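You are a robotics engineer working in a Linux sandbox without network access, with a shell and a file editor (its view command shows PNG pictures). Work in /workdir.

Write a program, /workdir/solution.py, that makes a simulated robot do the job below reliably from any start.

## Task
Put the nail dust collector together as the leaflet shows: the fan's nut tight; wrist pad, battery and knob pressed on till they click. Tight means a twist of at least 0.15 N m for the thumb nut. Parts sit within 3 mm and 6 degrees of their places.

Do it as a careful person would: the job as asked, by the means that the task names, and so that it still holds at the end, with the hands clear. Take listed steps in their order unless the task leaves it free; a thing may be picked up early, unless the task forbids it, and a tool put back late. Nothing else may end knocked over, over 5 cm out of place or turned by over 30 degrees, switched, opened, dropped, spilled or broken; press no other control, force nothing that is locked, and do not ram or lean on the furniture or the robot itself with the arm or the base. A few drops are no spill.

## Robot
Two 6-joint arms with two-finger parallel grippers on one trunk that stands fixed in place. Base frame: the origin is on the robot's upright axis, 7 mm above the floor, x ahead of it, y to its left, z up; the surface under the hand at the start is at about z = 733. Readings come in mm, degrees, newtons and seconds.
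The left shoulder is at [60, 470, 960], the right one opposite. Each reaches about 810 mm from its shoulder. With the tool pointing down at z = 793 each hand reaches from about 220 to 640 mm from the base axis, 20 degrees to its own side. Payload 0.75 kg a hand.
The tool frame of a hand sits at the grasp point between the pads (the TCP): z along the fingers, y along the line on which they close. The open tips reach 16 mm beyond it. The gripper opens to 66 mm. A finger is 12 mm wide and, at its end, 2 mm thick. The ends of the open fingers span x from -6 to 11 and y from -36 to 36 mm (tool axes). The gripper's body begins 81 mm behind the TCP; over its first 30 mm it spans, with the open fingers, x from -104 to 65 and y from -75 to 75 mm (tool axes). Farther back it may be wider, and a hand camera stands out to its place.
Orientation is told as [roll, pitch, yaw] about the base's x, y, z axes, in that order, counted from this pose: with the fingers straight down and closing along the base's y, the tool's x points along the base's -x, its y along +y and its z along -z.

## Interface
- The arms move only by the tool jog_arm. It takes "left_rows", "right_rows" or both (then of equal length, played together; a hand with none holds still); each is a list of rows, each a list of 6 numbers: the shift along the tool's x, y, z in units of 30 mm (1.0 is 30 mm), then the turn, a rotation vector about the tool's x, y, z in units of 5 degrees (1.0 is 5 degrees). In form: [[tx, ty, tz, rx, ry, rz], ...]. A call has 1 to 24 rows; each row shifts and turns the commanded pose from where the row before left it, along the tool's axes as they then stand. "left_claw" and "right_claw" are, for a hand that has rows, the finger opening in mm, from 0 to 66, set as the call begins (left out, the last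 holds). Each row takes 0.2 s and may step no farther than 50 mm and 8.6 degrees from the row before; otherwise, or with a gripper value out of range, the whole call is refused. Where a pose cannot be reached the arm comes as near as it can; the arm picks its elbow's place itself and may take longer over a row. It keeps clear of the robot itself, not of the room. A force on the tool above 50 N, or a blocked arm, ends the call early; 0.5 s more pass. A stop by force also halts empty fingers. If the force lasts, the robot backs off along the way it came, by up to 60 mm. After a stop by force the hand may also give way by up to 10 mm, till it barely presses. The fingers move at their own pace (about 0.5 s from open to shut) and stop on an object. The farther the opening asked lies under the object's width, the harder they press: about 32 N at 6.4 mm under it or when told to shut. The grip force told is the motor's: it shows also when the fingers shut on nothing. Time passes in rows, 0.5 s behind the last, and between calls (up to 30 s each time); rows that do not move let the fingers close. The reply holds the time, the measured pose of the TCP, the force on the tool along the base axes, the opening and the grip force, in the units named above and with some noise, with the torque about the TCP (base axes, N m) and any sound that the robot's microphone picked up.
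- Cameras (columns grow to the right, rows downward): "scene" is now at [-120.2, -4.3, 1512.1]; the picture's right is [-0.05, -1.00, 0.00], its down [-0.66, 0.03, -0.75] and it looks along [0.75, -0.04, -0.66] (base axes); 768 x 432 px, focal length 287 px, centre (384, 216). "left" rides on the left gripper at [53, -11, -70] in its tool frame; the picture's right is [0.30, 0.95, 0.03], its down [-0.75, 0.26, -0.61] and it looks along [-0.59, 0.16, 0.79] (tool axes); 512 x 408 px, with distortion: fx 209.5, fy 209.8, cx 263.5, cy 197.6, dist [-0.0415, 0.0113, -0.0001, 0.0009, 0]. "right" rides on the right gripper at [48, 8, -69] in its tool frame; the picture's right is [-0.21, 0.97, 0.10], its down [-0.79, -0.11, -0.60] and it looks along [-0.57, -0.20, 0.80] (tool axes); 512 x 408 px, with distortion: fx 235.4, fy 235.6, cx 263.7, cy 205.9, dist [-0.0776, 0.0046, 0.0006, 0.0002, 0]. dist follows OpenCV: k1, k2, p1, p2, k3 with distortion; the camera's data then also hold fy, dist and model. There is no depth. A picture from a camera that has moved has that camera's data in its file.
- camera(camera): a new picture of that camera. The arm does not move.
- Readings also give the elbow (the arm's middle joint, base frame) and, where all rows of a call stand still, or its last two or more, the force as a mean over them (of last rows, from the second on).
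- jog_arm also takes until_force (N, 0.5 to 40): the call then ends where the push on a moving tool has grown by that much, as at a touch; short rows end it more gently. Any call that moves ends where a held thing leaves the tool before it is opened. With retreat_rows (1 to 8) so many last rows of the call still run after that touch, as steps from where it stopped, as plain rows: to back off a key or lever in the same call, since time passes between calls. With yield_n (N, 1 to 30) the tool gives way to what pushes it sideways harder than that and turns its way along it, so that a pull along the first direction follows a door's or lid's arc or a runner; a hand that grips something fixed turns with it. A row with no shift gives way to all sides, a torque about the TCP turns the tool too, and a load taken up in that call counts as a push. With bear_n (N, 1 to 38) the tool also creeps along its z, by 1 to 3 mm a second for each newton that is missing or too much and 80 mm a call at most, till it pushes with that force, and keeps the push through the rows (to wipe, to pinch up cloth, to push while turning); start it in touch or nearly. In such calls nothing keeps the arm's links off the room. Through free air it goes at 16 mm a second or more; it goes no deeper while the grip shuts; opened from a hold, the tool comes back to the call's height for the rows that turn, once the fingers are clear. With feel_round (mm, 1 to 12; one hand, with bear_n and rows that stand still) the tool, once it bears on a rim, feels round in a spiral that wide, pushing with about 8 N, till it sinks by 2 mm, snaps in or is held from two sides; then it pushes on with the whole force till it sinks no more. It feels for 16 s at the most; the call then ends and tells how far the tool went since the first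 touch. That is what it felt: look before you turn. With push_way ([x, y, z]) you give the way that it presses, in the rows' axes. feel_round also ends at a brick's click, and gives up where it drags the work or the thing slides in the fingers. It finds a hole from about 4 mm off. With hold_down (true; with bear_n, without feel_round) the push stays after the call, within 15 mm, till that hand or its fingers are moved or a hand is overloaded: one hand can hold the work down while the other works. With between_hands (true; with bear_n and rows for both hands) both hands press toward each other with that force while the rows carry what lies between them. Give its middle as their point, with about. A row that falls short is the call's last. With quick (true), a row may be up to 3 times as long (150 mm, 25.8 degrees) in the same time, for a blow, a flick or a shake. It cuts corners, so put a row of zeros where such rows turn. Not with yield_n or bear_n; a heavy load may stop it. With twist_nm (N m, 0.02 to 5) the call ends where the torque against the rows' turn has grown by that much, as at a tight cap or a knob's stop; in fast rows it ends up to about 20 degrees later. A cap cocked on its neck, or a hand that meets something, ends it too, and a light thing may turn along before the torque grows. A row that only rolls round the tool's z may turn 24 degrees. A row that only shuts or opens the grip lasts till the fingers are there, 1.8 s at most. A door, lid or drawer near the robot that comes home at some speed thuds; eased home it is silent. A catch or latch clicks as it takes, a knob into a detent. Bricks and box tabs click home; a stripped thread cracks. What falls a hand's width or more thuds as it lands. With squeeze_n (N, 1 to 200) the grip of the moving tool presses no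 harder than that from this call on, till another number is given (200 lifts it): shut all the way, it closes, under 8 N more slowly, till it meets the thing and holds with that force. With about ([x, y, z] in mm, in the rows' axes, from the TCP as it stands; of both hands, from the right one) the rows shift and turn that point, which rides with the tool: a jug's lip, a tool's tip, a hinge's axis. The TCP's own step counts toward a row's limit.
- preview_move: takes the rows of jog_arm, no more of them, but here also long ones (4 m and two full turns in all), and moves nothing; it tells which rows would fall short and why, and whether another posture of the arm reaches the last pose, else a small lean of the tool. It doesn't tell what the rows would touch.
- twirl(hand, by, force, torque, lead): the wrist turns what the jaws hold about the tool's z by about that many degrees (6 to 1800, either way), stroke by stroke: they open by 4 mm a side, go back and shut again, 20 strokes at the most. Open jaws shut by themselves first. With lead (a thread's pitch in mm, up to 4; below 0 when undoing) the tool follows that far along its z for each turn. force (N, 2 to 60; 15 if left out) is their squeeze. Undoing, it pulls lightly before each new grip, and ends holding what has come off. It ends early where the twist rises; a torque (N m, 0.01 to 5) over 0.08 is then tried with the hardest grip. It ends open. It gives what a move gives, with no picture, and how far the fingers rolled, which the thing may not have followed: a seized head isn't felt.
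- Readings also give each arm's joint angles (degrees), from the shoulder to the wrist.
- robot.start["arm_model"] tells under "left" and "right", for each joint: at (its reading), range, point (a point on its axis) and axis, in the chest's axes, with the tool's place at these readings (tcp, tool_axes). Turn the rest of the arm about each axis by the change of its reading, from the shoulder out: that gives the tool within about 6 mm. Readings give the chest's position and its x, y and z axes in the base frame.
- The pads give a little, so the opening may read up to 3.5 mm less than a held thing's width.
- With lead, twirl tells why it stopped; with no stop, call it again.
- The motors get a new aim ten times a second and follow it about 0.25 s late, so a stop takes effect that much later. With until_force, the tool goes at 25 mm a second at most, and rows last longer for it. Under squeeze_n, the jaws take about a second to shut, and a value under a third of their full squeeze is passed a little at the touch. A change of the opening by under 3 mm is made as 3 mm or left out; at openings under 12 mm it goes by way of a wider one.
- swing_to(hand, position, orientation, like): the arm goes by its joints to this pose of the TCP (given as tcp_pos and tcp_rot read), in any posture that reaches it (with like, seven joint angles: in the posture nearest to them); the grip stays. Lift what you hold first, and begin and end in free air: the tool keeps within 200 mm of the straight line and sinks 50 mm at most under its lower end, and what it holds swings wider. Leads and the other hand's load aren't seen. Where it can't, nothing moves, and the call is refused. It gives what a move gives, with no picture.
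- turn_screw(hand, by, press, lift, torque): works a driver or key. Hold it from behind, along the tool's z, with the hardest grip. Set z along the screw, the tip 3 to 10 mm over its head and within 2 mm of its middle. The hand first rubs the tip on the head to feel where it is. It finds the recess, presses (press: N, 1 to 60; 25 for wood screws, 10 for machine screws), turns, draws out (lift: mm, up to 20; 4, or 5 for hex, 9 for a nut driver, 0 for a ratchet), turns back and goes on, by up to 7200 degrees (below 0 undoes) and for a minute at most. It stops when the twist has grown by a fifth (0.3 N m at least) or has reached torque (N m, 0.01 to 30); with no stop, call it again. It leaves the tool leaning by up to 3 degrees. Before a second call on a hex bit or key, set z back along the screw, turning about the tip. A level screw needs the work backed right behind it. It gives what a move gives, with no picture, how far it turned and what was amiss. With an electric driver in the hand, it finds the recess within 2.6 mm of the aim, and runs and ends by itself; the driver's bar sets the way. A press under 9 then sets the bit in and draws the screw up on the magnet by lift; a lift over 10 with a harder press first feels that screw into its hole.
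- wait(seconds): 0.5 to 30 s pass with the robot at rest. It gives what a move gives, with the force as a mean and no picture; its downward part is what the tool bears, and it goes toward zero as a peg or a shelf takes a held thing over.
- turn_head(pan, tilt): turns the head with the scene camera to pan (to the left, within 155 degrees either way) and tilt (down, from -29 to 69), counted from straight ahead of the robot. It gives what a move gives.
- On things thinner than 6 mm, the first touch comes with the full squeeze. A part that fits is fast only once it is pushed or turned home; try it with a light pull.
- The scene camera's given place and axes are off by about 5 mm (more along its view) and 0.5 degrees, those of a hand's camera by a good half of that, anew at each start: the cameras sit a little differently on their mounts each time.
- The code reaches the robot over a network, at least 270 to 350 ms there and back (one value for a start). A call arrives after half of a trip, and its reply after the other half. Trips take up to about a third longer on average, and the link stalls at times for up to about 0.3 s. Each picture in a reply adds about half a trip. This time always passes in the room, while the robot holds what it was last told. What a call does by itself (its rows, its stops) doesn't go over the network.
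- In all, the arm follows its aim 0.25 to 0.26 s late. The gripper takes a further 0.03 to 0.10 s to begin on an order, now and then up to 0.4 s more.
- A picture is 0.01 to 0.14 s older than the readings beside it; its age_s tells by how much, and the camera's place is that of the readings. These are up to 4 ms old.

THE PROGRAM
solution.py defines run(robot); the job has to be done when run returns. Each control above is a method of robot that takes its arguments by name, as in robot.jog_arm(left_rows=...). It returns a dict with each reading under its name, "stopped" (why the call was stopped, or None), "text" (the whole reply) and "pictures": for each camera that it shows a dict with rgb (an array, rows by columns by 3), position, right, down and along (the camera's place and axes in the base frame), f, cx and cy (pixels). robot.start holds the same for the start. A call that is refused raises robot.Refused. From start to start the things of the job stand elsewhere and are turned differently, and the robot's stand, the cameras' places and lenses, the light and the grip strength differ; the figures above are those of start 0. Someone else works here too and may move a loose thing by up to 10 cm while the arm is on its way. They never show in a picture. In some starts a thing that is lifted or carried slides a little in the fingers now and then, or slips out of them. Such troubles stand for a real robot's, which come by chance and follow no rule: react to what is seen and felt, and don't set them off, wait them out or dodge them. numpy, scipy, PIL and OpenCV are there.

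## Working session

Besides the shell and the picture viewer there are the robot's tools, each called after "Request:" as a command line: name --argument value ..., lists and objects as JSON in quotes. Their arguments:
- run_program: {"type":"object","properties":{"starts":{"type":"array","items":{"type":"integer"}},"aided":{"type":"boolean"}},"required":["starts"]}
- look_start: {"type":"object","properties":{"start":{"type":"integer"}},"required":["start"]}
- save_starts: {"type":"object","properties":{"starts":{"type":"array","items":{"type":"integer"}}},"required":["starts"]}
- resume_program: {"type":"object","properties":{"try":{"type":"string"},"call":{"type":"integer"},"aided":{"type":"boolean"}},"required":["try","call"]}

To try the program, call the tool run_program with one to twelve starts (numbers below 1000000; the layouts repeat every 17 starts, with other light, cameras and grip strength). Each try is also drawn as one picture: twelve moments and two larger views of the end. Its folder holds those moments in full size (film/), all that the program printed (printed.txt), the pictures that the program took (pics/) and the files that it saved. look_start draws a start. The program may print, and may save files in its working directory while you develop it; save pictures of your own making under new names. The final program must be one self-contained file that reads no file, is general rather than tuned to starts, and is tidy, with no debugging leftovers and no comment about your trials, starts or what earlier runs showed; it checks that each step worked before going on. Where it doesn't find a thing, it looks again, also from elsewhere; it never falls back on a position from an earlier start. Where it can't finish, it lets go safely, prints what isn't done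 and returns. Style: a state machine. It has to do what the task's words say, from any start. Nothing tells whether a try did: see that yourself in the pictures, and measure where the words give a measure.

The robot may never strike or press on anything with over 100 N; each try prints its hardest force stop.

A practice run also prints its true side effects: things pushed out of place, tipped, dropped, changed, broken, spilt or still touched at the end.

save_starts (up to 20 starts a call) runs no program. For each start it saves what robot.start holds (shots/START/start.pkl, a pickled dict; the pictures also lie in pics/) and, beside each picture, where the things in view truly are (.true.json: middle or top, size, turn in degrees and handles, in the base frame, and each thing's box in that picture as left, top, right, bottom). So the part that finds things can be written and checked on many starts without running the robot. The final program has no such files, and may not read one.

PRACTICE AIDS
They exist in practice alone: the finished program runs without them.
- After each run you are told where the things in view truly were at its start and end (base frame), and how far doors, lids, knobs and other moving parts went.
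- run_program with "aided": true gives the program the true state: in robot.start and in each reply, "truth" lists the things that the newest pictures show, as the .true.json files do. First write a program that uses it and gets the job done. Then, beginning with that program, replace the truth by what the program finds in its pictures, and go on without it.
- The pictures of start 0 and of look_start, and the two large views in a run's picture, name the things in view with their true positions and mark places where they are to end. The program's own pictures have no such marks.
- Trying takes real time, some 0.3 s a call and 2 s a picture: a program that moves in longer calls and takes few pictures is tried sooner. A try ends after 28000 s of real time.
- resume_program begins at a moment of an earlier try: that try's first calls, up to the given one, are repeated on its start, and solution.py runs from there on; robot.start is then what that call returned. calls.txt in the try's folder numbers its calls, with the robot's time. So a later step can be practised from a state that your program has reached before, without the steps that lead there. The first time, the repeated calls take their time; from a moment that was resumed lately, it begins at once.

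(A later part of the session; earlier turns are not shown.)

```bash
cd /workdir; cat src/a_geometry.py src/b_outline.py src/c_parts.py
```

```text
"""Puts the nail dust collector together with two arms.

The scene camera finds the parts, the hand cameras measure them by fitting edge
models, and a state machine (class Job) takes them to their seats in the order of
the leaflet. Lengths are in mm, angles in degrees, and poses are 4 x 4 matrices.
"""
import itertools
import math
from collections import Counter, namedtuple

import cv2
import numpy as np


# ---------------------------------------------------------------- geometry

UP = np.array([0.0, 0.0, 1.0])


def shift(x=0.0, y=0.0, z=0.0):
    pose = np.eye(4)
    pose[:3, 3] = x, y, z
    return pose


def turn(x=0.0, y=0.0, z=0.0):
    """The pose that turns by the rotation vector (x, y, z)."""
    pose = np.eye(4)
    pose[:3, :3] = cv2.Rodrigues(np.radians([x, y, z]))[0]
    return pose


def nudge(step):
    """The pose of a six-vector: a shift and a rotation vector."""
    pose = turn(*step[3:])
    pose[:3, 3] = step[:3]
    return pose


def inverse(pose):
    back = np.zeros(pose.shape)
    back[..., :3, :3] = pose[..., :3, :3].swapaxes(-1, -2)
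    back[..., :3, 3:] = -back[..., :3, :3] @ pose[..., :3, 3:]
    back[..., 3, 3] = 1
    return back


def between(first, second):
    """The six-vector that leads from the first pose to the second, in the first one's axes."""
    step = inverse(first) @ second
    return np.r_[step[:3, 3], np.degrees(cv2.Rodrigues(step[:3, :3])[0].ravel())]


def place(pose, points):
    return np.asarray(points, float) @ pose[:3, :3].T + pose[:3, 3]


def scaled(pose, scale):
    pose = pose.copy()
    pose[..., :3, 3] *= scale
    return pose


def length(vectors):
    return np.linalg.norm(vectors, axis=-1)


def unit(vectors):
    return vectors / (length(vectors)[..., None] + 1e-9)


def bearing(vector):
    return np.degrees(np.arctan2(vector[1], vector[0]))


def arccos(value):
    return np.degrees(np.arccos(np.clip(value, -1, 1)))


def ring(count):
    """Unit vectors spread evenly round the z axis."""
    angles = np.arange(count) * 2 * np.pi / count
    return np.c_[np.cos(angles), np.sin(angles), np.zeros(count)]


def lattice(low, high, pitch):
    """Points that fill a box, its corners included."""
    axes = [np.linspace(a, b, math.ceil((b - a) / pitch) + 1) for a, b in zip(low, high)]
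    return np.stack(np.meshgrid(*axes, indexing='ij'), -1).reshape(-1, len(low))


class Box:
    def __init__(self, low, high):
        self.low, self.high = np.array(low, float), np.array(high, float)

    def distance(self, points):
        beyond = np.maximum(self.low - points, points - self.high)
        return length(np.maximum(beyond, 0)) + np.minimum(beyond.max(-1), 0)

    def hides(self, points, eye):
        rays = np.where(np.abs(eye - points) < 1e-6, 1e-6, eye - points)
        a, b = (self.low + 0.4 - points) / rays, (self.high - 0.4 - points) / rays
        return np.maximum(np.minimum(a, b).max(1), 0) < np.minimum(np.maximum(a, b).min(1), 1)

    def cloud(self):
        return lattice(self.low, self.high, 20)


class Drum:
    """An upright cylinder."""

    def __init__(self, radius, bottom, top, x=0.0, y=0.0):
        self.radius, self.bottom, self.top, self.axis = radius, bottom, top, np.array([x, y])

    def distance(self, points):
        beyond = np.c_[length(points[:, :2] - self.axis) - self.radius,
                       np.maximum(self.bottom - points[:, 2], points[:, 2] - self.top)]
        return length(np.maximum(beyond, 0)) + np.minimum(beyond.max(-1), 0)

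    def hides(self, points, eye):
        rays = np.where(np.abs(eye - points) < 1e-6, 1e-6, eye - points)
        a, b = ((z - points[:, 2]) / rays[:, 2] for z in (self.bottom + 0.4, self.top - 0.4))
        enter, leave = np.maximum(np.minimum(a, b), 0), np.minimum(np.maximum(a, b), 1)
        start, along = points[:, :2] - self.axis, rays[:, :2]
        nearest = np.clip(-(start * along).sum(1) / (along ** 2).sum(1), enter, leave)
        return (enter < leave) & (length(start + along * nearest[:, None]) < self.radius - 0.4)

    def cloud(self):
        disc = np.vstack([ring(12) * self.radius, ring(5) * self.radius / 2])
        return np.vstack([disc + [*self.axis, z] for z in (self.bottom, self.top)])


# ---------------------------------------------------------------- edge models

# How the inner side of an edge differs from the outer one, as weights on log(red, green, blue).
ANY, DARK, LIGHT, TEAL, YELLOW, PINK, BLUE = range(7)
TINTS = np.array([[0, 0, 0], [-.2, -.2, -.2], [.2, .2, .2], [-1, .9, .1], [.58, .58, -.92],
                  [1.1, -1.8, .7], [-.3, -.7, 1]], np.float32)


class Shape:
    """Sampled edges of a thing, and solids that fill it. Edges run anticlockwise round their inner side."""

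    def __init__(self, *solids, envelopes=()):
        self.opaque, self.solids = solids, solids + envelopes
        self.samples = np.zeros((0, 15))
        self.fine = False  # edges added while this is set show only from near by

    def add(self, points, tangents, tint=ANY, radius=0.0, quadrant=np.zeros(6)):
        """With a radius, the edge is the contour of a cylinder round the points, within that quadrant."""
        rows = np.full((len(points), 15), float(self.fine))
        rows[:, :3], rows[:, 3:6], rows[:, 6], rows[:, 7], rows[:, 8:14] = points, tangents, tint, radius, quadrant
        self.samples = np.vstack([self.samples, rows])

    def line(self, start, end, count, *look):
        start, end = np.array(start, float), np.array(end, float)
        shares = (np.arange(count) + 0.75) / (count + 0.5)
        self.add(start + shares[:, None] * (end - start), unit(end - start), *look)

    def rectangle(self, centre, half, counts, tint=ANY):
        corners = np.array([[-1, -1, 0], [1, -1, 0], [1, 1, 0], [-1, 1, 0]]) * [*half, 0] + centre
        for i in range(4):
            self.line(corners[i], corners[(i + 1) % 4], counts[i % 2], tint)

    def circle(self, centre, radius, count, *look):
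        self.add(ring(count) * radius + centre, np.cross([0, 0, 1], ring(count)), *look)

    def rod(self, start, end, count, *look):
        self.line(start, end, count, *look)
        self.line(end, start, count, *look)

    def rounded_box(self, low, high, radius, counts, tint=ANY, underside=True):
        ends = {-1: np.array(low, float) + radius, 1: np.array(high, float) - radius}
        for i, side_j, side_k in itertools.product(range(3), (-1, 1), (-1, 1)):
            j, k = (i + 1) % 3, (i + 2) % 3
            quadrant = np.r_[side_j * np.eye(3)[j], side_k * np.eye(3)[k]]
            if underside or min(quadrant[2], quadrant[5]) >= 0:
                start, end = ends[-1].copy(), ends[1].copy()
                start[[j, k]] = end[[j, k]] = ends[side_j][j], ends[side_k][k]
                self.rod(start, end, counts[i], tint, radius, quadrant)

    def hides(self, points, eye):
        return np.any([solid.hides(points, eye) for solid in self.solids], 0)

    def distance(self, points):
        return np.min([solid.distance(points) for solid in self.solids], 0)

    def cloud(self):
        return np.vstack([solid.cloud() for solid in self.solids])

    def middle(self, pose):
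        cloud = self.cloud()
        return place(pose, (cloud.min(0) + cloud.max(0)) / 2)

    def seen_from(self, pose, eye, screens=()):
        """Points, tangents and tints of the edges that show from the eye when the shape is at the pose.

        screens: pairs of a shape and its pose that may hide them."""
        eye = place(inverse(pose), eye)
        points, tangents, tints, radii, first, second, fine = np.split(self.samples, [3, 6, 7, 8, 11, 14], 1)
        toward = eye - points
        toward -= tangents * (toward * tangents).sum(1, keepdims=True)
        sine = np.minimum(radii / (length(toward)[:, None] + 1e-9), 1)
        outward = unit(toward) * sine + np.cross(tangents, unit(toward)) * np.sqrt(1 - sine ** 2)
        points = points + outward * radii
        shown = ((outward * first).sum(1) >= 0) & ((outward * second).sum(1) >= 0) & (sine[:, 0] < 0.8)
        shown &= (fine[:, 0] == 0) | (length(eye) < 550)
        for solid in self.opaque:
            shown &= ~solid.hides(points + 0.45 * outward * radii, eye)
        for screen, at in screens:
            onto = inverse(at) @ pose
            shown[shown] = ~screen.hides(place(onto, points[shown]), place(onto, eye))
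        return place(pose, points[shown]), tangents[shown] @ pose[:3, :3].T, tints[shown, 0].astype(int)


class Assembly(Shape):
    """The edges of several shapes that hide each other, given as pairs of a shape and its pose."""

    def __init__(self, pieces):
        super().__init__()
        self.pieces = pieces

    def cloud(self):
        return np.vstack([place(at, shape.cloud()) for shape, at in self.pieces])

    def seen_from(self, pose, eye, screens=()):
        placed = [(shape, pose @ at) for shape, at in self.pieces]
        found = [shape.seen_from(at, eye, [*screens, *placed[:i], *placed[i + 1:]]) for i, (shape, at) in enumerate(placed)]
        return [np.concatenate(column) for column in zip(*found)]


# ---------------------------------------------------------------- the parts

# Sections of the finger on the tool's +y side: z, least and most x, least and most y beyond the pad.
FINGER = ((16.2, -1.7, 7.9, 0, 2.9), (-20, -15, 15, 3, 19), (-32, -19.5, 18, 4.5, 25), (-64, -22, 19, 5, 36))
PAD_MIDDLE, PAD_HALF, TIP = 3.0, 4.8, 16.2
PINCH = shift(PAD_MIDDLE, 0, TIP - 5)

# Places on the base, whose x runs toward the console and whose y toward the battery.
FAN = (-38.5, 11.5)
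WELL = (65.5, 34.6)
PIN = (65.5, -34.7)
BOARD = 5.5  # thickness of the two boards on the table
HEIGHT_DOUBT = 2.5  # how deep a thing may seem to lie in the table or a board


def base_shape():
    shape = Shape(Box((-103, -77.5, 0), (103, 77.5, 16.8)), Box((30.2, -71.8, 0), (99.7, 71.8, 39.9)),
                  Drum(3, 17, 53.5, *FAN), Drum(2.5, 40, 49.5, *PIN))
    shape.rounded_box((FAN[0] - 51.8, FAN[1] - 51.8, 17.1), (FAN[0] + 51.8, FAN[1] + 51.8, 22.5), 0.1, (22, 22, 2), DARK)
    shape.rectangle((*WELL, 40.4), (20.5, 12.8), (12, 8), DARK)
    shape.circle((*FAN, 21.8), 19.8, 30, LIGHT)
    shape.circle((*FAN, 53.5), 2.9, 8)
    shape.rod((*FAN, 25), (*FAN, 51), 5, ANY, 3.8)
    shape.circle((*PIN, 49.5), 2.8, 8)
    shape.rod((*PIN, 40.4), (*PIN, 49.5), 3, ANY, 2.8)
    shape.rounded_box((29.7, -72.4, 13.3), (100.2, 72.4, 40.4), 3.8, (14, 28, 3), underside=False)
    shape.rounded_box((-104, -78.2, -2), (104, 78.2, 17.1), 3.6, (30, 24, 2), BLUE, underside=False)
    return shape


def rotor_shape():
    shape = Shape(Drum(16.3, 0, 19.2), envelopes=(Drum(44.7, 1, 10),))
    shape.circle((0, 0, 19.2), 16.2, 32)
    shape.circle((0, 0, 19.2), 4, 24, DARK)
    blade = ((17, 3, 1.2), (32, 4, 1.2), (44.7, 12.3, 1.2), (44.7, 45.9, 10.2), (32, 43.4, 10.4), (17, 45, 10.8))
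    for yaw in np.arange(7) * 360 / 7:
        corners = [place(turn(z=yaw + angle), (radius, 0, z)) for radius, angle, z in blade]
        for start, end, count in zip(corners, corners[1:], (2, 3, 5, 3, 2)):
            shape.line(start, end, count)
    return shape


def duct_shape():
    shape = Shape(Box((-60.6, -72.1, 0), (-53, 72.1, 77.2)), Box((53, -72.1, 0), (60.6, 72.1, 77.2)),
                  Box((-60.6, 64.5, 0), (60.6, 72.1, 77.2)), Box((-60.6, -72.1, 0), (60.6, -41.5, 77.2)),
                  envelopes=(Box((-54, -42, 40), (54, 65, 43.5)),))
    shape.rectangle((0, 0, 77.2), (60.6, 72.1), (26, 30))
    shape.rectangle((0, 0, 0.6), (60.6, 72.1), (14, 16))
    for x, y in itertools.product((-60.6, 60.6), (-72.1, 72.1)):
        shape.line((x, y, 0), (x, y, 77.2), 10)
    shape.rectangle((0, -57.4, 77.2), (30.6, 4.9), (18, 5), DARK)
    shape.rectangle((0, FAN[1], 77.2), (52.5, 52.5), (22, 22), DARK)
    shape.fine = True
    for bar, gap, side in itertools.product(np.arange(-3, 4) * 14.44, np.array([-1.5, -0.5, 0.5, 1.5]) * 14.44, (-1, 1)):
        shape.add([(bar + 1.3 * side, FAN[1] + gap, 44)], (0, side, 0), LIGHT)
        shape.add([(gap, FAN[1] + bar + 1.3 * side, 44)], (-side, 0, 0), LIGHT)
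    return shape


def filter_shape(tint):
    bars = [Box((-52, y - half, 0), (52, y + half, 15.5)) for y, half in ((-50, 2), (0, 3.7), (50, 2))]
    shape = Shape(Box((-52, -52, 0), (52, 52, 5.8)), *bars, *[Box((x - 2, -52, 0), (x + 2, 52, 15.5)) for x in (-50, 50)])
    shape.rounded_box((-52, -52, 0.5), (52, 52, 15.5), 0.1, (22, 22, 2), tint)
    for y in (-25.85, 25.85):
        shape.rectangle((0, y, 5.8), (-48, 22.15), (16, 7), tint)
    shape.fine = True
    for y in (-25.85, 25.85):
        shape.rectangle((0, y, 15.5), (48, 22.15), (20, 9))
    return shape


def grille_shape():
    shape = Shape(Box((-52.2, -52.2, 0), (52.2, 52.2, 4.6)), Box((-17, -2.9, 0), (17, 2.9, 15.4)))
    shape.rectangle((0, 0, 4.6), (52.2, 52.2), (30, 30))
    shape.fine = True
    for x, y in itertools.product((np.arange(12) - 5.5) * 7.7, (-27, 27)):
        shape.rectangle((x, y, 4.6), (1.9, 18.1), (1, 2), DARK)
    shape.rectangle((0, 0, 15.4), (17, 2.9), (8, 2))
    return shape


def wheel_shape(height, tint):
    """A cylinder with chamfered ends. Its top has a crease where the wall shows, and a contour where it does not."""
    shape = Shape(Drum(13.3, 1, height - 1), Drum(12.3, 0, height))
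    shape.circle((0, 0, height), 12.3, 28, ANY, 0, np.tile(-UP - 0.3 * ring(28), 2))
    shape.circle((0, 0, height - 1.5), 11.9, 36, tint, 1.5, np.tile(UP, 2))
    shape.circle((0, 0, 1.5), 11.9, 36, tint, 1.5, np.tile(-UP, 2))
    shape.rod((0, 0, 1), (0, 0, height - 1), 4, tint, 13.4)
    return shape


def pad_shape():
    shape = Shape(Box((-55.6, -11.3, 13.1), (55.6, 11.3, 29.9)), Box((-28.7, -3.7, 0.4), (28.7, 3.7, 14)),
                  envelopes=(Box((-57.7, -13.4, 11), (57.7, 13.4, 32)),))
    shape.rounded_box((-57.7, -13.4, 11), (57.7, 13.4, 32), 7, (22, 7, 4), PINK)
    shape.fine = True
    shape.rounded_box((-28.7, -3.7, 0.4), (28.7, 3.7, 13), 0.1, (12, 2, 3))
    return shape


def board_shape(peg, *blocks):
    """A board with a peg, and blocks for holding parts."""
    shape = Shape(Box((-139, -146, -20), (139, 146, BOARD - HEIGHT_DOUBT)), Drum(2.8, 0, 14.5, *peg), *blocks)
    shape.rectangle((0, 0, BOARD), (137.5, 144.7), (28, 28), BLUE)
    shape.fine = True
    shape.circle((*peg, 14.5), 2.8, 6)
    for block in blocks:
        shape.rounded_box(block.low, block.high, 0.1, (16, 5, 2))
    return shape


def nut_shape():
    shape = wheel_shape(12.5, YELLOW)
    shape.circle((0, 0, 12.5), 3.9, 16, DARK)
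    return shape


def battery_shape():
    shape = Shape(Box((-18.2, -10.6, 0.8), (18.2, 10.6, 67.3)), envelopes=(Box((-19, -11.4, 0), (19, 11.4, 68.1)),))
    shape.rounded_box((-19, -11.4, 0), (19, 11.4, 68.1), 2.8, (7, 4, 11), BLUE)
    shape.fine = True  # seen aslant, its sides mirror the table and lose their colour
    shape.rounded_box((-19, -11.4, 0), (19, 11.4, 68.1), 2.8, (13, 8, 19))
    return shape


def leaflet_point(across, up):
    """The point of the leaflet's face at these shares of its width and height."""
    return np.array([420 * across - 210, 150 * up - 92, 265 * up])


def leaflet_shape():
    shape = Shape(envelopes=tuple(Box(leaflet_point(0, up) - (12, 16, 0), (222, 100, 265 * up + 45)) for up in np.arange(7) / 7))
    corners = [leaflet_point(*corner) for corner in ((0, 0), (1, 0), (1, 1), (0, 1))]
    for i in range(4):
        shape.line(corners[i], corners[(i + 1) % 4], (30, 16)[i % 2], LIGHT)
    return shape


# A way for a part to lie on a level surface: its pose over the middle of its footprint, and the
# turn about the vertical after which it looks the same again, and the cost of putting it down that way.
Rest = namedtuple('Rest', 'pose period cost', defaults=(0.0,))
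# The tool's pose in the part's frame, the part's width there, and the cost of choosing this grasp.
Grasp = namedtuple('Grasp', 'pose width cost')
# seat: the pose in the host's frame; turns: the yaws that it may have there; entry: how far above the
# seat it meets its guide; hold: how it is fastened; foot: the half sides of the rectangle that goes into a close
# guide, below zero for one that goes over it.
Part = namedtuple('Part', 'shape rests grasps host seat turns entry hold foot', defaults=(None, None))


def grasps(point, bite, width, yaws, tilts=range(-50, 51, 10), cost=0.0, tilt_cost=1.0):
    """Grasps from above with the fingertips `bite` beyond the point, tilted about the closing line."""
    found = []
    for yaw, tilt in itertools.product(yaws, tilts):
        sag = PAD_HALF * abs(math.sin(math.radians(tilt))) - bite * (1 - math.cos(math.radians(tilt)))
        pose = shift(*point) @ shift(z=max(sag, 0)) @ turn(z=yaw) @ turn(y=180 + tilt) @ shift(-PAD_MIDDLE, 0, bite - TIP)
        found.append(Grasp(pose, width, cost + tilt_cost * (tilt / 30) ** 2))
    return found


def regrasps(frame, found):
    """Grasps of a part that lies another way up, as the frame tells."""
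    return [grasp._replace(pose=inverse(frame) @ grasp.pose) for grasp in found]


def upright(period):
    return [Rest(np.eye(4), period)]


def filter_part(tint, height):
    by_frame = [grasp for x, y in itertools.product((-50, 50), (-22, 22)) for grasp in grasps((x, y, 11.8), 3.7, 4, CROSSWISE, cost=2)]
    return Part(filter_shape(tint), upright(180), grasps((0, 0, 11.8), 3.7, 7.4, HALVES) + by_frame, 'duct', shift(0, FAN[1], height),
                HALVES, 77.2 - height, foot=(52, 52))


def wheel_part(shape, height, bite, *seating):
    """The nut or the knob. Grasps from which the camera looks along its axis cost more, as its tilt does not show then."""
    top = shape.cloud()[:, 2].max()
    side, back = shift(-top / 2, 0, 13.3) @ turn(y=90), shift(z=top) @ turn(y=180)
    choices = (grasps((0, 0, height), bite, 26.7, ROUND, range(-60, 1, 10)) + grasps((0, 0, height), bite, 26.7, ROUND, range(15, 61, 15), 2)
               + regrasps(back, grasps((0, 0, height), bite, 26.7, ROUND, (-55, -40, 40, 55), tilt_cost=0)))
    return Part(shape, [Rest(np.eye(4), 0), Rest(side, 360, 3), Rest(back, 0, 3)], choices, *seating)


def pad_part():
    side, other_side = shift(0, 16, 13.4) @ turn(x=90), shift(0, -16, 13.4) @ turn(x=-90)
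    back, tilts = shift(z=32) @ turn(x=180), range(-40, 41, 20)
    choices = grasps((0, 0, 22), 6, 26.6, HALVES)
    for x in (-43, 43):
        choices += grasps((x, 0, 22), 6, 26.6, HALVES, tilts, 2) + regrasps(back, grasps((x, 0, 10.5), 6, 26.6, HALVES, tilts))
        choices += regrasps(side, grasps((x, -5.5, 13.4), 6, 21, HALVES, tilts))
        choices += regrasps(other_side, grasps((x, 5.5, 13.4), 6, 21, HALVES, tilts))
    return Part(pad_shape(), [Rest(np.eye(4), 180, 4), Rest(side, 360), Rest(back, 180)], choices, 'duct', shift(0, -57.4, 66.2),
                HALVES, 11, 'click', (29, 4.3))


def battery_part():
    rests = [Rest(shift(0, -34, 11.4) @ turn(x=-90), 180), Rest(np.eye(4), 180, 1), Rest(shift(-34, 0, 19) @ turn(y=90), 180, 2)]
    choices = (grasps((0, 0, 50), 7, 38.4, CROSSWISE, range(-120, 121, 10), tilt_cost=0.1) + grasps((0, 0, 55), 10, 23.2, HALVES)
               + regrasps(shift(z=68) @ turn(y=180), grasps((0, 0, 50), 7, 38.4, CROSSWISE, (-110, -90, -70, 70, 90, 110), tilt_cost=0))
               + grasps((0, 0, 18), 5, 23.2, HALVES, (-110, -90, -70, 70, 90, 110), tilt_cost=0))
    return Part(battery_shape(), rests, choices, 'base', shift(*WELL, 17.1), HALVES, 23.3, 'click', (19, 11.4))


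ROUND, HALVES, CROSSWISE = range(0, 360, 15), (0, 180), (90, 270)
PARTS = {
    'base': Part(base_shape(), upright(360), grasps((*FAN, 36), 8, 7.6, ROUND), None, None, None, 0),
    'rotor': Part(rotor_shape(), upright(360 / 7), grasps((0, 0, 15.7), 3.5, 32.6, ROUND), 'base', shift(*FAN, 21.8),
                  ROUND, 31.7),
    'nut': wheel_part(nut_shape(), 7.5, 5, 'base', shift(*FAN, 41.3), ROUND, 12.2, 'screw'),
    'duct': Part(duct_shape(), upright(360),
                 [grasp for point, width, yaws in (((56.5, -5, 65), 8, CROSSWISE), ((-56.5, -5, 65), 8, CROSSWISE),
                                                   ((0, 68.1, 65), 8, HALVES), ((0, -56.5, 65), 31, HALVES))
                  for grasp in grasps(point, 12, width, yaws)],
                 'base', shift(FAN[0], 0, 17.1), (0,), 5.4, foot=(-56, -66)),
    'teal filter': filter_part(TEAL, 43.2),
    'yellow filter': filter_part(YELLOW, 58.8),
    'grille': Part(grille_shape(), upright(180), grasps((0, 0, 11), 4.2, 5.8, HALVES) + grasps((0, 0, 11), 4.2, 34, CROSSWISE, cost=2),
                   'duct', shift(0, FAN[1], 74.8), HALVES, 2.4, foot=(52, 52)),
    'pad': pad_part(),
    'battery': battery_part(),
    'knob': wheel_part(wheel_shape(17.4, DARK), 11, 6, 'base', shift(*PIN, 40.4), ROUND, 9.1, 'click'),
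}
BOARDS = {'left board': 1, 'right board': -1}
SHAPES = {'trunk': Shape(Box((100, -700, 0), (178, 700, 140))), 'leaflet': leaflet_shape(),
          'left board': board_shape((71.3, -23.4)),
          'right board': board_shape((78.9, 38), Box((22.8, 92.7, BOARD), (109, 115.7, 18.5))),
          **{name: part.shape for name, part in PARTS.items()}}
```

```bash
cd /workdir; cat src/d_vision.py src/e_calibration.py
```

```text
# ---------------------------------------------------------------- pictures

Fit = namedtuple('Fit', 'pose share count information')


class Picture:
    def __init__(self, shot, pose):
        self.rgb = cv2.GaussianBlur(np.asarray(shot['rgb'], np.float32), (0, 0), 0.6)
        self.focal = np.array([shot['f'], shot.get('fy', shot['f'])])
        self.centre = np.array([shot['cx'], shot['cy']])
        self.lens = shot.get('dist', np.zeros(5))
        self.pose = pose
        self.covered = np.zeros(self.rgb.shape[:2], np.uint8)

    @property
    def eye(self):
        return self.pose[:3, 3]

    def pixels(self, points):
        local = place(inverse(self.pose), points)
        depth = np.maximum(local[..., 2], 1.0)
        x, y = local[..., 0] / depth, local[..., 1] / depth
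        k1, k2, p1, p2, k3 = self.lens
        r2 = np.minimum(x * x + y * y, 3.5)
        swell = 1 + r2 * (k1 + r2 * (k2 + r2 * k3)) + np.clip(2 * (p1 * y + p2 * x), -0.02, 0.02)
        return np.stack([x * swell + p2 * r2, y * swell + p1 * r2], -1) * self.focal + self.centre

    def shows(self, pixels):
        size = np.array(self.covered.shape[::-1])
        cells = np.clip(np.rint(pixels), 0, size - 1).astype(int)
        return ((pixels > 3) & (pixels < size - 4)).all(-1) & (self.covered[cells[..., 1], cells[..., 0]] == 0)

    def cover(self, points):
        """Marks the convex hull of the points as a part of the picture that tells nothing."""
        hull = cv2.convexHull(np.clip(self.pixels(points), -2e4, 2e4).astype(np.int32))
        cv2.fillConvexPoly(self.covered, hull, 1)
        cv2.polylines(self.covered, [hull], True, 1, 7)

    def colours(self, pixels, image=None):
        return cv2.remap(self.rgb if image is None else image, pixels.astype(np.float32), None, cv2.INTER_CUBIC,
                         borderMode=cv2.BORDER_REPLICATE)

    def edges(self, shape, pose, reach, screens=()):
        """For each edge point in view: where it is, how its image moves across the edge with it,
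        how far off (in pixels, within reach) the picture's edge lies, and how clear that edge is."""
        points, tangents, tints = shape.seen_from(pose, self.eye, screens)
        shown = self.shows(self.pixels(points))
        points, tangents, tints = points[shown], tangents[shown], tints[shown]
        if not len(points):
            return points, points, np.zeros(0), np.zeros(0)
        pixels = self.pixels(points)
        along = unit(self.pixels(points + 0.5 * tangents) - pixels)
        across = np.c_[-along[:, 1], along[:, 0]]
        slopes = ((self.pixels(points[:, None] + 0.1 * np.eye(3)) - pixels[:, None]) * across[:, None]).sum(2) * 10
        steps = np.arange(-reach - 1, reach + 1.01, 0.5)
        track = pixels[:, None] + across[:, None] * steps[:, None]
        profiles = [self.colours(track + along[:, None] * side) for side in (-1.2, 0, 1.2)]
        profile, lengthwise = sum(profiles) / 3, np.sqrt(((profiles[2] - profiles[0])[:, 2:-2] ** 2).mean(2)) / 2.4
        contrast = np.sqrt(((profile[:, 2:] - profile[:, :-2]) ** 2).mean(2))
        change = log_colour(profile[:, :-4]) - log_colour(profile[:, 4:])
        before, middle, after, steps = contrast[:, :-2], contrast[:, 1:-1], contrast[:, 2:], steps[2:-2]
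        fitting = (tints == ANY)[:, None] | ((change * TINTS[tints][:, None]).sum(2) > 0.08 * length(change))
        fitting &= lengthwise < 0.3 * middle + 0.6
        strength = np.sqrt(middle) * np.exp(-0.8 * (steps / reach) ** 2) * (fitting & (middle >= before) & (middle > after))
        best = np.arange(len(points)), strength.argmax(1)
        bend = np.minimum(before[best] - 2 * middle[best] + after[best], -1e-6)
        offsets = steps[best[1]] + 0.25 * np.clip((before[best] - after[best]) / bend, -1, 1)
        return points, slopes, offsets, np.clip((middle[best] - 1.5) / 7, 0, 1) * (strength[best] > 0)

    def plan_view(self, low, high, pitch, height):
        """Log colours of a level plane on a grid over x (rows) and y (columns), and where it is in view."""
        grid = np.stack(np.meshgrid(np.arange(low[0], high[0], pitch), np.arange(low[1], high[1], pitch), [height],
                                    indexing='ij'), -1)[:, :, 0]
        blur = 0.4 * pitch * self.focal[0] / length(grid.mean((0, 1)) - self.eye)
        pixels = self.pixels(grid)
        return log_colour(self.colours(pixels, cv2.GaussianBlur(self.rgb, (0, 0), blur))), self.shows(pixels)


def log_colour(rgb):
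    return np.log(np.maximum(rgb, 0) + 14)


def fit(shape, pose, pictures, slack, reaches=(8, 6, 4, 3, 2, 2), screens=(), pivot=None):
    """Moves the pose till the shape's edges lie on those in the pictures.

    slack tells how far it may be off along and about the axes of the pivot."""
    pivot = shift(*pose[:3, 3]) if pivot is None else pivot
    stiffness = np.diag(2.0 / np.square(slack))
    local, step = inverse(pivot) @ pose, np.zeros(6)
    for reach in reaches:
        found = [picture.edges(shape, pose, reach, screens) for picture in pictures]
        points, slopes, offsets, clarity = (np.concatenate(column) for column in zip(*found))
        if len(points) < 10:
            return Fit(pose, 0.0, 0, np.zeros((6, 6)))
        levers = points - place(pivot, step[:3])
        jacobian = np.c_[slopes @ pivot[:3, :3], np.radians(np.cross(levers, slopes)) @ pivot[:3, :3]]
        for power in (1, 2, 2):
            weights = clarity / (1 + (offsets / (0.25 * reach + 0.2)) ** 2) ** power
            information = jacobian.T @ (jacobian * weights[:, None])
            change = np.linalg.solve(information + stiffness, jacobian.T @ (weights * offsets) - stiffness @ step)
            step, offsets = step + change, offsets - jacobian @ change
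        pose = pivot @ nudge(step) @ local
    matched = (np.abs(offsets) < np.maximum(0.8, 0.4 * length(slopes))) & (clarity > 0.1)
    return Fit(pose, float(matched.mean()), len(points), information)


def tilt_of(pose):
    """How far the pose's most upright axis is from the vertical."""
    return arccos(np.abs(pose[2, :3]).max())


def flattened(shape, pose):
    """The pose turned about the shape's middle till it has no tilt."""
    axis, middle = pose[:3, np.abs(pose[2, :3]).argmax()], shift(*shape.middle(pose))
    return middle @ turn(*unit(np.cross(axis, UP * axis[2])) * tilt_of(pose)) @ inverse(middle) @ pose


def level(slack):
    return np.r_[slack[:3], np.minimum(slack[3:5], 0.15), slack[5]]


def merit(match):
    return match.count * (match.share - 0.35)


def best_fit(shape, guesses, picture, slack, screens=()):
    """The best fit from any of the guesses. The thing is taken to lie flat unless it fits clearly better tilted."""
    def best(poses, allowed):
        return max((fit(shape, pose, [picture], allowed, (10, 8, 6, 4, 3, 2, 2), screens) for pose in poses), key=merit)

    free = best(guesses, slack)
    if tilt_of(free.pose) < 0.5:
        return free
    flat = best([flattened(shape, pose) for pose in [free.pose] + guesses], level(slack))
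    return flat if merit(flat) > 0.85 * merit(free) else free


class EdgeMaps:
    """How well the edges of a picture, laid on level planes, agree with each direction and tint."""

    def __init__(self, picture, low, high, pitch):
        self.picture, self.window = picture, (low, high, pitch)
        self.gradients, self.fields, self.maps = {}, {}, {}

    def gradient(self, height):
        if height not in self.gradients:
            colours, shown = self.picture.plan_view(*self.window, height)
            colours = cv2.GaussianBlur(colours, (0, 0), 0.7)
            shown = cv2.erode(shown.astype(np.uint8), np.ones((3, 3)))[..., None]
            self.gradients[height] = [cv2.Sobel(colours, -1, i, 1 - i, scale=0.25) * shown for i in (0, 1)]
        return self.gradients[height]

    def field(self, height, tint):
        if (height, tint) not in self.fields:
            x, y = self.gradient(height)
            if tint == ANY:
                xx, xy, yy = (x * x).sum(2), (x * y).sum(2), (y * y).sum(2)
                x, y, size = xx - yy, 2 * xy, xx + yy + 0.02
            else:
                x, y = x @ TINTS[tint], y @ TINTS[tint]
                size = np.sqrt(x * x + y * y + 0.01)
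            self.fields[height, tint] = x / size, y / size
        return self.fields[height, tint]

    def response(self, height, tint, direction):
        if (height, tint, direction) not in self.maps:
            angle = math.radians(direction) * (2 if tint == ANY else 1)
            x, y = self.field(height, tint)
            self.maps[height, tint, direction] = x * math.cos(angle) + y * math.sin(angle)
        return self.maps[height, tint, direction]


def search(picture, shape, stances, centre, span, count, coarseness=1.0):
    """Likely poses (with scores, best first) of a shape within span of the centre.

    stances: pairs of a pose over the origin and the angle by which it may be turned about the vertical."""
    size = max(length(place(pose, shape.cloud())[:, :2]).max() for pose, _ in stances)
    far = length(picture.eye - [*centre[:2], 0]) / picture.focal[0]
    pitch = coarseness * max(0.7 * far, min(3.5, 1.0 + size / 50))
    centre, cells = np.array(centre[:2], float), (2 * np.ones(2) * span / pitch).astype(int) + 1
    rim = int((size + 25) / pitch)
    low = centre - (cells // 2 + rim) * pitch
    maps = EdgeMaps(picture, low, low + (cells + 2 * rim + 0.5) * pitch, pitch)
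    poses = [turn(z=yaw) @ pose for pose, period in stances
             for yaw in np.linspace(0, period, int(math.radians(period) * size / pitch / 2.2) + 1, endpoint=False)]
    best, best_pose = np.full(cells, -1, np.float32), np.zeros(cells, int)
    for number, pose in enumerate(poses):
        points, tangents, tints = shape.seen_from(shift(*centre) @ pose, picture.eye)
        chosen = np.linspace(0, len(points) - 1, min(len(points), 110)).astype(int)
        points, tangents, tints = points[chosen], tangents[chosen], tints[chosen]
        rays = (points - picture.eye) / (points - picture.eye)[:, 2:]
        heights = np.rint(points[:, 2:] / 10) * 10
        corners = np.clip(np.rint(((points + rays * (heights - points[:, 2:]))[:, :2] - centre) / pitch) + rim, 0, 2 * rim)
        tangents = tangents - rays * tangents[:, 2:]
        directions = np.rint(np.degrees(np.arctan2(tangents[:, 0], -tangents[:, 1])) / 20) % 18 * 20
        score = np.zeros(cells, np.float32)
        for row, column, *kind in np.c_[corners, heights, tints, directions].astype(int).tolist():
            score += maps.response(*kind)[row:row + cells[0], column:column + cells[1]]
        score /= max(len(points), 30)
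        best_pose[score > best] = number
        best = np.maximum(best, score)
    found = []
    for _ in range(count):
        cell = np.unravel_index(best.argmax(), best.shape)
        found.append((float(best[cell]), shift(*(low + (np.array(cell) + rim) * pitch)) @ poses[best_pose[cell]]))
        cv2.circle(best, (int(cell[1]), int(cell[0])), int(max(12, size / 3) / pitch / len(stances)), -1, -1)
    return found


def search_tumbled(picture, shape, rests, point, heights, screens):
    """The best fit of a shape that may lie at any tilt near the point, with its middle at about one of the heights."""
    def refined(pose):
        match = fit(shape, pose, [picture], (10, 10, 15, 10, 10, 10), (13, 10, 8, 6, 4, 3, 2, 2), screens)
        points = place(match.pose, shape.samples[:, :3])
        gaps = np.min([points[:, 2] + 5] + [screen.distance(place(inverse(at), points)) for screen, at in screens], 0)
        return match._replace(share=match.share - 3 * np.mean(gaps < -2))

    tilts, matches = np.vstack([np.zeros(3), ring(6) * 20, ring(12) * 40, ring(16) * 62][:4 if len(rests) == 1 else 3]), []
    for rest, height in itertools.product(rests, heights):
        stances = [(shift(z=height) @ turn(*tilt) @ shift(*-shape.middle(rest.pose)) @ rest.pose, rest.period) for tilt in tilts]
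        matches += [refined(pose) for _, pose in search(picture, shape, stances, point, 100, 12, 1.7)]
    best = max(matches, key=merit)
    for step in np.random.default_rng(0).normal(0, (3, 3, 6, 6, 6, 5), (40, 6)):
        middle = shift(*shape.middle(best.pose))
        best = max(best, refined(middle @ nudge(step) @ inverse(middle) @ best.pose), key=merit)
    return best


# ---------------------------------------------------------------- the arms' geometry

SHOULDERS = {'left': np.array([60.0, 470.0, 960.1]), 'right': np.array([60.0, -470.0, 960.1])}
UPPER_ARM, ELBOW_OFFSET, FOREARM, HAND = 300.0, 59.55, 300.0, 199.8
JOINT_RANGE = np.array([[-150, -95, 24, -120, 14, -172], [150, 66, 165, 120, 121, 172]])


def spin(axis, angle):
    """The rotation matrix about the x (0), y (1) or z (2) axis."""
    cos, sin = math.cos(math.radians(angle)), math.sin(math.radians(angle))
    return np.array((((1, 0, 0), (0, cos, -sin), (0, sin, cos)), ((cos, 0, sin), (0, 1, 0), (-sin, 0, cos)),
                     ((cos, -sin, 0), (sin, cos, 0), (0, 0, 1)))[axis])


def forward(side, joints):
    """The tool's pose in the base frame, as the motors reckon it."""
    axes = spin(2, joints[0]) @ spin(1, joints[1])
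    point = SHOULDERS[side] + axes @ (ELBOW_OFFSET, 0, UPPER_ARM)
    axes = axes @ spin(1, joints[2] - 90)
    point = point + axes[:, 0] * FOREARM
    axes = axes @ spin(0, joints[3]) @ spin(1, joints[4]) @ spin(0, joints[5])
    pose = shift(*(point + axes[:, 0] * HAND))
    pose[:3, :3] = axes[:, ::-1] * (-1, 1, 1)
    return pose


def backward(side, poses):
    """The joint angles for which forward() gives these poses; out of reach, the elbow comes out straight."""
    wrist = poses[..., :3, 3] - poses[..., :3, 2] * HAND - SHOULDERS[side]
    reach, upper = length(wrist), math.hypot(ELBOW_OFFSET, UPPER_ARM)
    rise = 90 - arccos(wrist[..., 2] / reach)
    shoulder = bearing((ELBOW_OFFSET, UPPER_ARM)) - rise - arccos((upper ** 2 + reach ** 2 - FOREARM ** 2) / (2 * upper * reach))
    dip = arccos((FOREARM ** 2 + reach ** 2 - upper ** 2) / (2 * FOREARM * reach)) - rise
    outward = unit(wrist * (1, 1, 0))
    along = outward * np.cos(np.radians(dip))[..., None] - UP * np.sin(np.radians(dip))[..., None]
    across = np.cross(UP, outward)
    hand = np.stack([along, across, np.cross(along, across)], -2) @ poses[..., :3, :3]
    return np.stack([bearing((wrist[..., 0], wrist[..., 1])), shoulder, 90 + dip - shoulder,
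                     bearing((-hand[..., 2, 2], hand[..., 1, 2])), arccos(hand[..., 0, 2]),
                     bearing((-hand[..., 0, 0], hand[..., 0, 1]))], -1)


def leeway(joints):
    """How far the joint that is nearest to an end of its working range is from it."""
    return np.minimum(joints - JOINT_RANGE[0], JOINT_RANGE[1] - joints).min(-1)


def read_pose(position, angles):
    pose = shift(*position)
    pose[:3, :3] = spin(2, angles[2]) @ spin(1, angles[1]) @ spin(0, angles[0]) * (-1, 1, -1)
    return pose


def pose_angles(pose):
    axes = pose[:3, :3] * (-1, 1, -1)
    return [bearing((axes[2, 2], axes[2, 1])), arccos(axes[2, 0]) - 90, bearing(axes[:, 0])]


def shot_pose(shot):
    left, _, right = np.linalg.svd(np.c_[shot['right'], shot['down'], shot['along']])
    pose = shift(*shot['position'])
    pose[:3, :3] = left @ right
    return pose


def finger_hulls(opening):
    """Convex pieces of both fingers, as points in the tool's frame."""
    sections = [np.array([(x, y, z) for x in (x0, x1) for y in (y0, y1)]) for z, x0, x1, y0, y1 in FINGER]
    pieces = [np.vstack(pair) for pair in zip(sections, sections[1:])]
    pieces.append(lattice((0, 10, -55), (22, 44, -31), 100))
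    return [(piece + (0, opening / 2, 0)) * (1, side, 1) for piece in pieces for side in (-1, 1)]


def finger_shape(opening):
    shape = Shape()
    for side in (-1, 1):
        corners = (np.array([(-20.3, 5.3, -35), (-1.7, 0.1, TIP), (7.85, 0.1, TIP), (7.85, 2.9, TIP), (15, 19, -20)])
                   + (0, opening / 2, 0)) * (1, side, 1)
        for ends, count in zip(zip(corners, corners[1:]), (24, 6, 2, 20)):
            shape.line(*ends[::-side], count, DARK)
    return shape


Sighting = namedtuple('Sighting', 'side joints seen root stay')


class Calibration:
    """Ties both arms to the work frame: the base frame, set down on the table and scaled to the parts' models.

    Each arm's stand, joint zeros and camera mount are fitted to what its camera sees of its own fingers and of
    the collector's base."""
    MIDDLE = (450.0, 0.0)
    ARM_SLACK = np.array([7, 7, 5, .5, .5, .9, .2, .5, .5, 2.5, 2.5, 2.5, 3, 3, 4, .3, .3, .3])

    def __init__(self, start):
        self.mounts = {side: inverse(read_pose(start[side + '_tcp_pos'], start[side + '_tcp_rot']))
                       @ shot_pose(start['pictures'][side]) for side in SHOULDERS}
        self.sightings, self.stays = [], []
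        self.adopt(np.zeros(38))

    def adopt(self, values):
        """Takes over the unknowns, each given in units of its own uncertainty."""
        self.values = values
        self.table, self.scale = 735 + 12 * values[0], 1 + 0.03 * values[1]
        errors = dict(zip(SHOULDERS, values[2:38].reshape(2, 18) * self.ARM_SLACK))
        self.stand = {side: shift(*at) @ nudge(errors[side][:6]) @ shift(*-at) for side, at in SHOULDERS.items()}
        self.zeros = {side: errors[side][6:12] for side in SHOULDERS}
        self.mount = {side: self.mounts[side] @ nudge(errors[side][12:]) for side in SHOULDERS}
        self.bases = [pose @ nudge(step * 20) for pose, step in zip(self.stays, values[38:].reshape(-1, 6))]

    def to_work(self, pose):
        return shift(*self.MIDDLE) @ scaled(inverse(shift(*self.MIDDLE, self.table)) @ pose, 1 / self.scale)

    def tool(self, side, joints):
        return self.to_work(self.stand[side] @ forward(side, joints + self.zeros[side]))

    def camera(self, side, tool):
        return tool @ scaled(self.mount[side], 1 / self.scale)

    def joints(self, side, tools):
        """The joint readings at which the tool is at these poses."""
        poses = shift(*self.MIDDLE, self.table) @ scaled(inverse(shift(*self.MIDDLE)) @ tools, self.scale)
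        return backward(side, inverse(self.stand[side]) @ poses) - self.zeros[side]

    def misfit(self, values):
        self.adopt(values)
        parts = [values] + [(base[2, 3] / 0.5, base[2, 0] / 0.003, base[2, 1] / 0.003) for base in self.bases]
        for side, joints, seen, root, stay in self.sightings:
            expected = (inverse(self.mount[side]) if stay is None
                        else inverse(self.camera(side, self.tool(side, joints))) @ self.bases[stay])
            parts.append(root @ between(seen, expected))
        return np.concatenate(parts)

    def solve(self):
        values = np.r_[self.values, np.zeros(38 + 6 * len(self.stays) - len(self.values))]
        for tolerance in (1e3, 10, 3, 3):
            misfit = self.misfit(values)
            jacobian = np.stack([self.misfit(values + step) - misfit for step in np.eye(len(values)) * 1e-3], 1) / 1e-3
            weighted = jacobian.T / (1 + (misfit / tolerance) ** 2)
            values = values - np.linalg.solve(weighted @ jacobian, weighted @ misfit)
        self.adopt(values)

    def note(self, side, joints, picture, found, stay):
        spread = 0.5 * np.linalg.inv(found.information + 1e-4 * np.eye(6)) + np.diag([0.3] * 3 + [0.15] * 3) ** 2
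        root = np.linalg.cholesky(np.linalg.inv(spread)).T
        self.sightings.append(Sighting(side, joints, inverse(picture.pose) @ found.pose, root, stay))

    def add_fingers(self, side, shot, opening):
        picture = Picture(shot, self.mount[side])
        found = fit(finger_shape(opening), np.eye(4), [picture], (3, 3, 4, .6, .6, .6), (20, 14, 10, 7, 4, 3, 2),
                    pivot=picture.pose)
        if found.share > 0.5:
            found = fit(finger_shape(opening), found.pose, [picture], (2, 2, 2, 1, 1, 1), (2,))
            self.note(side, None, picture, found, None)
        return found

    def add_base(self, side, joints, picture, found):
        """A base that is not where the earlier sightings put it has been moved, and gets a pose of its own."""
        known = sum(sighting.side == side and sighting.stay is not None for sighting in self.sightings)
        if not self.stays or length(between(self.bases[-1], found.pose)[:2]) > (45, 20, 10, 6)[min(known, 3)]:
            self.stays.append(found.pose)
        self.note(side, joints, picture, found, len(self.stays) - 1)
        self.solve()

    def picture(self, side, joints, shot, opening):
        tool = self.tool(side, joints)
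        picture = Picture(shot, self.camera(side, tool))
        for hull in finger_hulls(opening):
            picture.cover(place(tool, hull / self.scale))
        return picture
```

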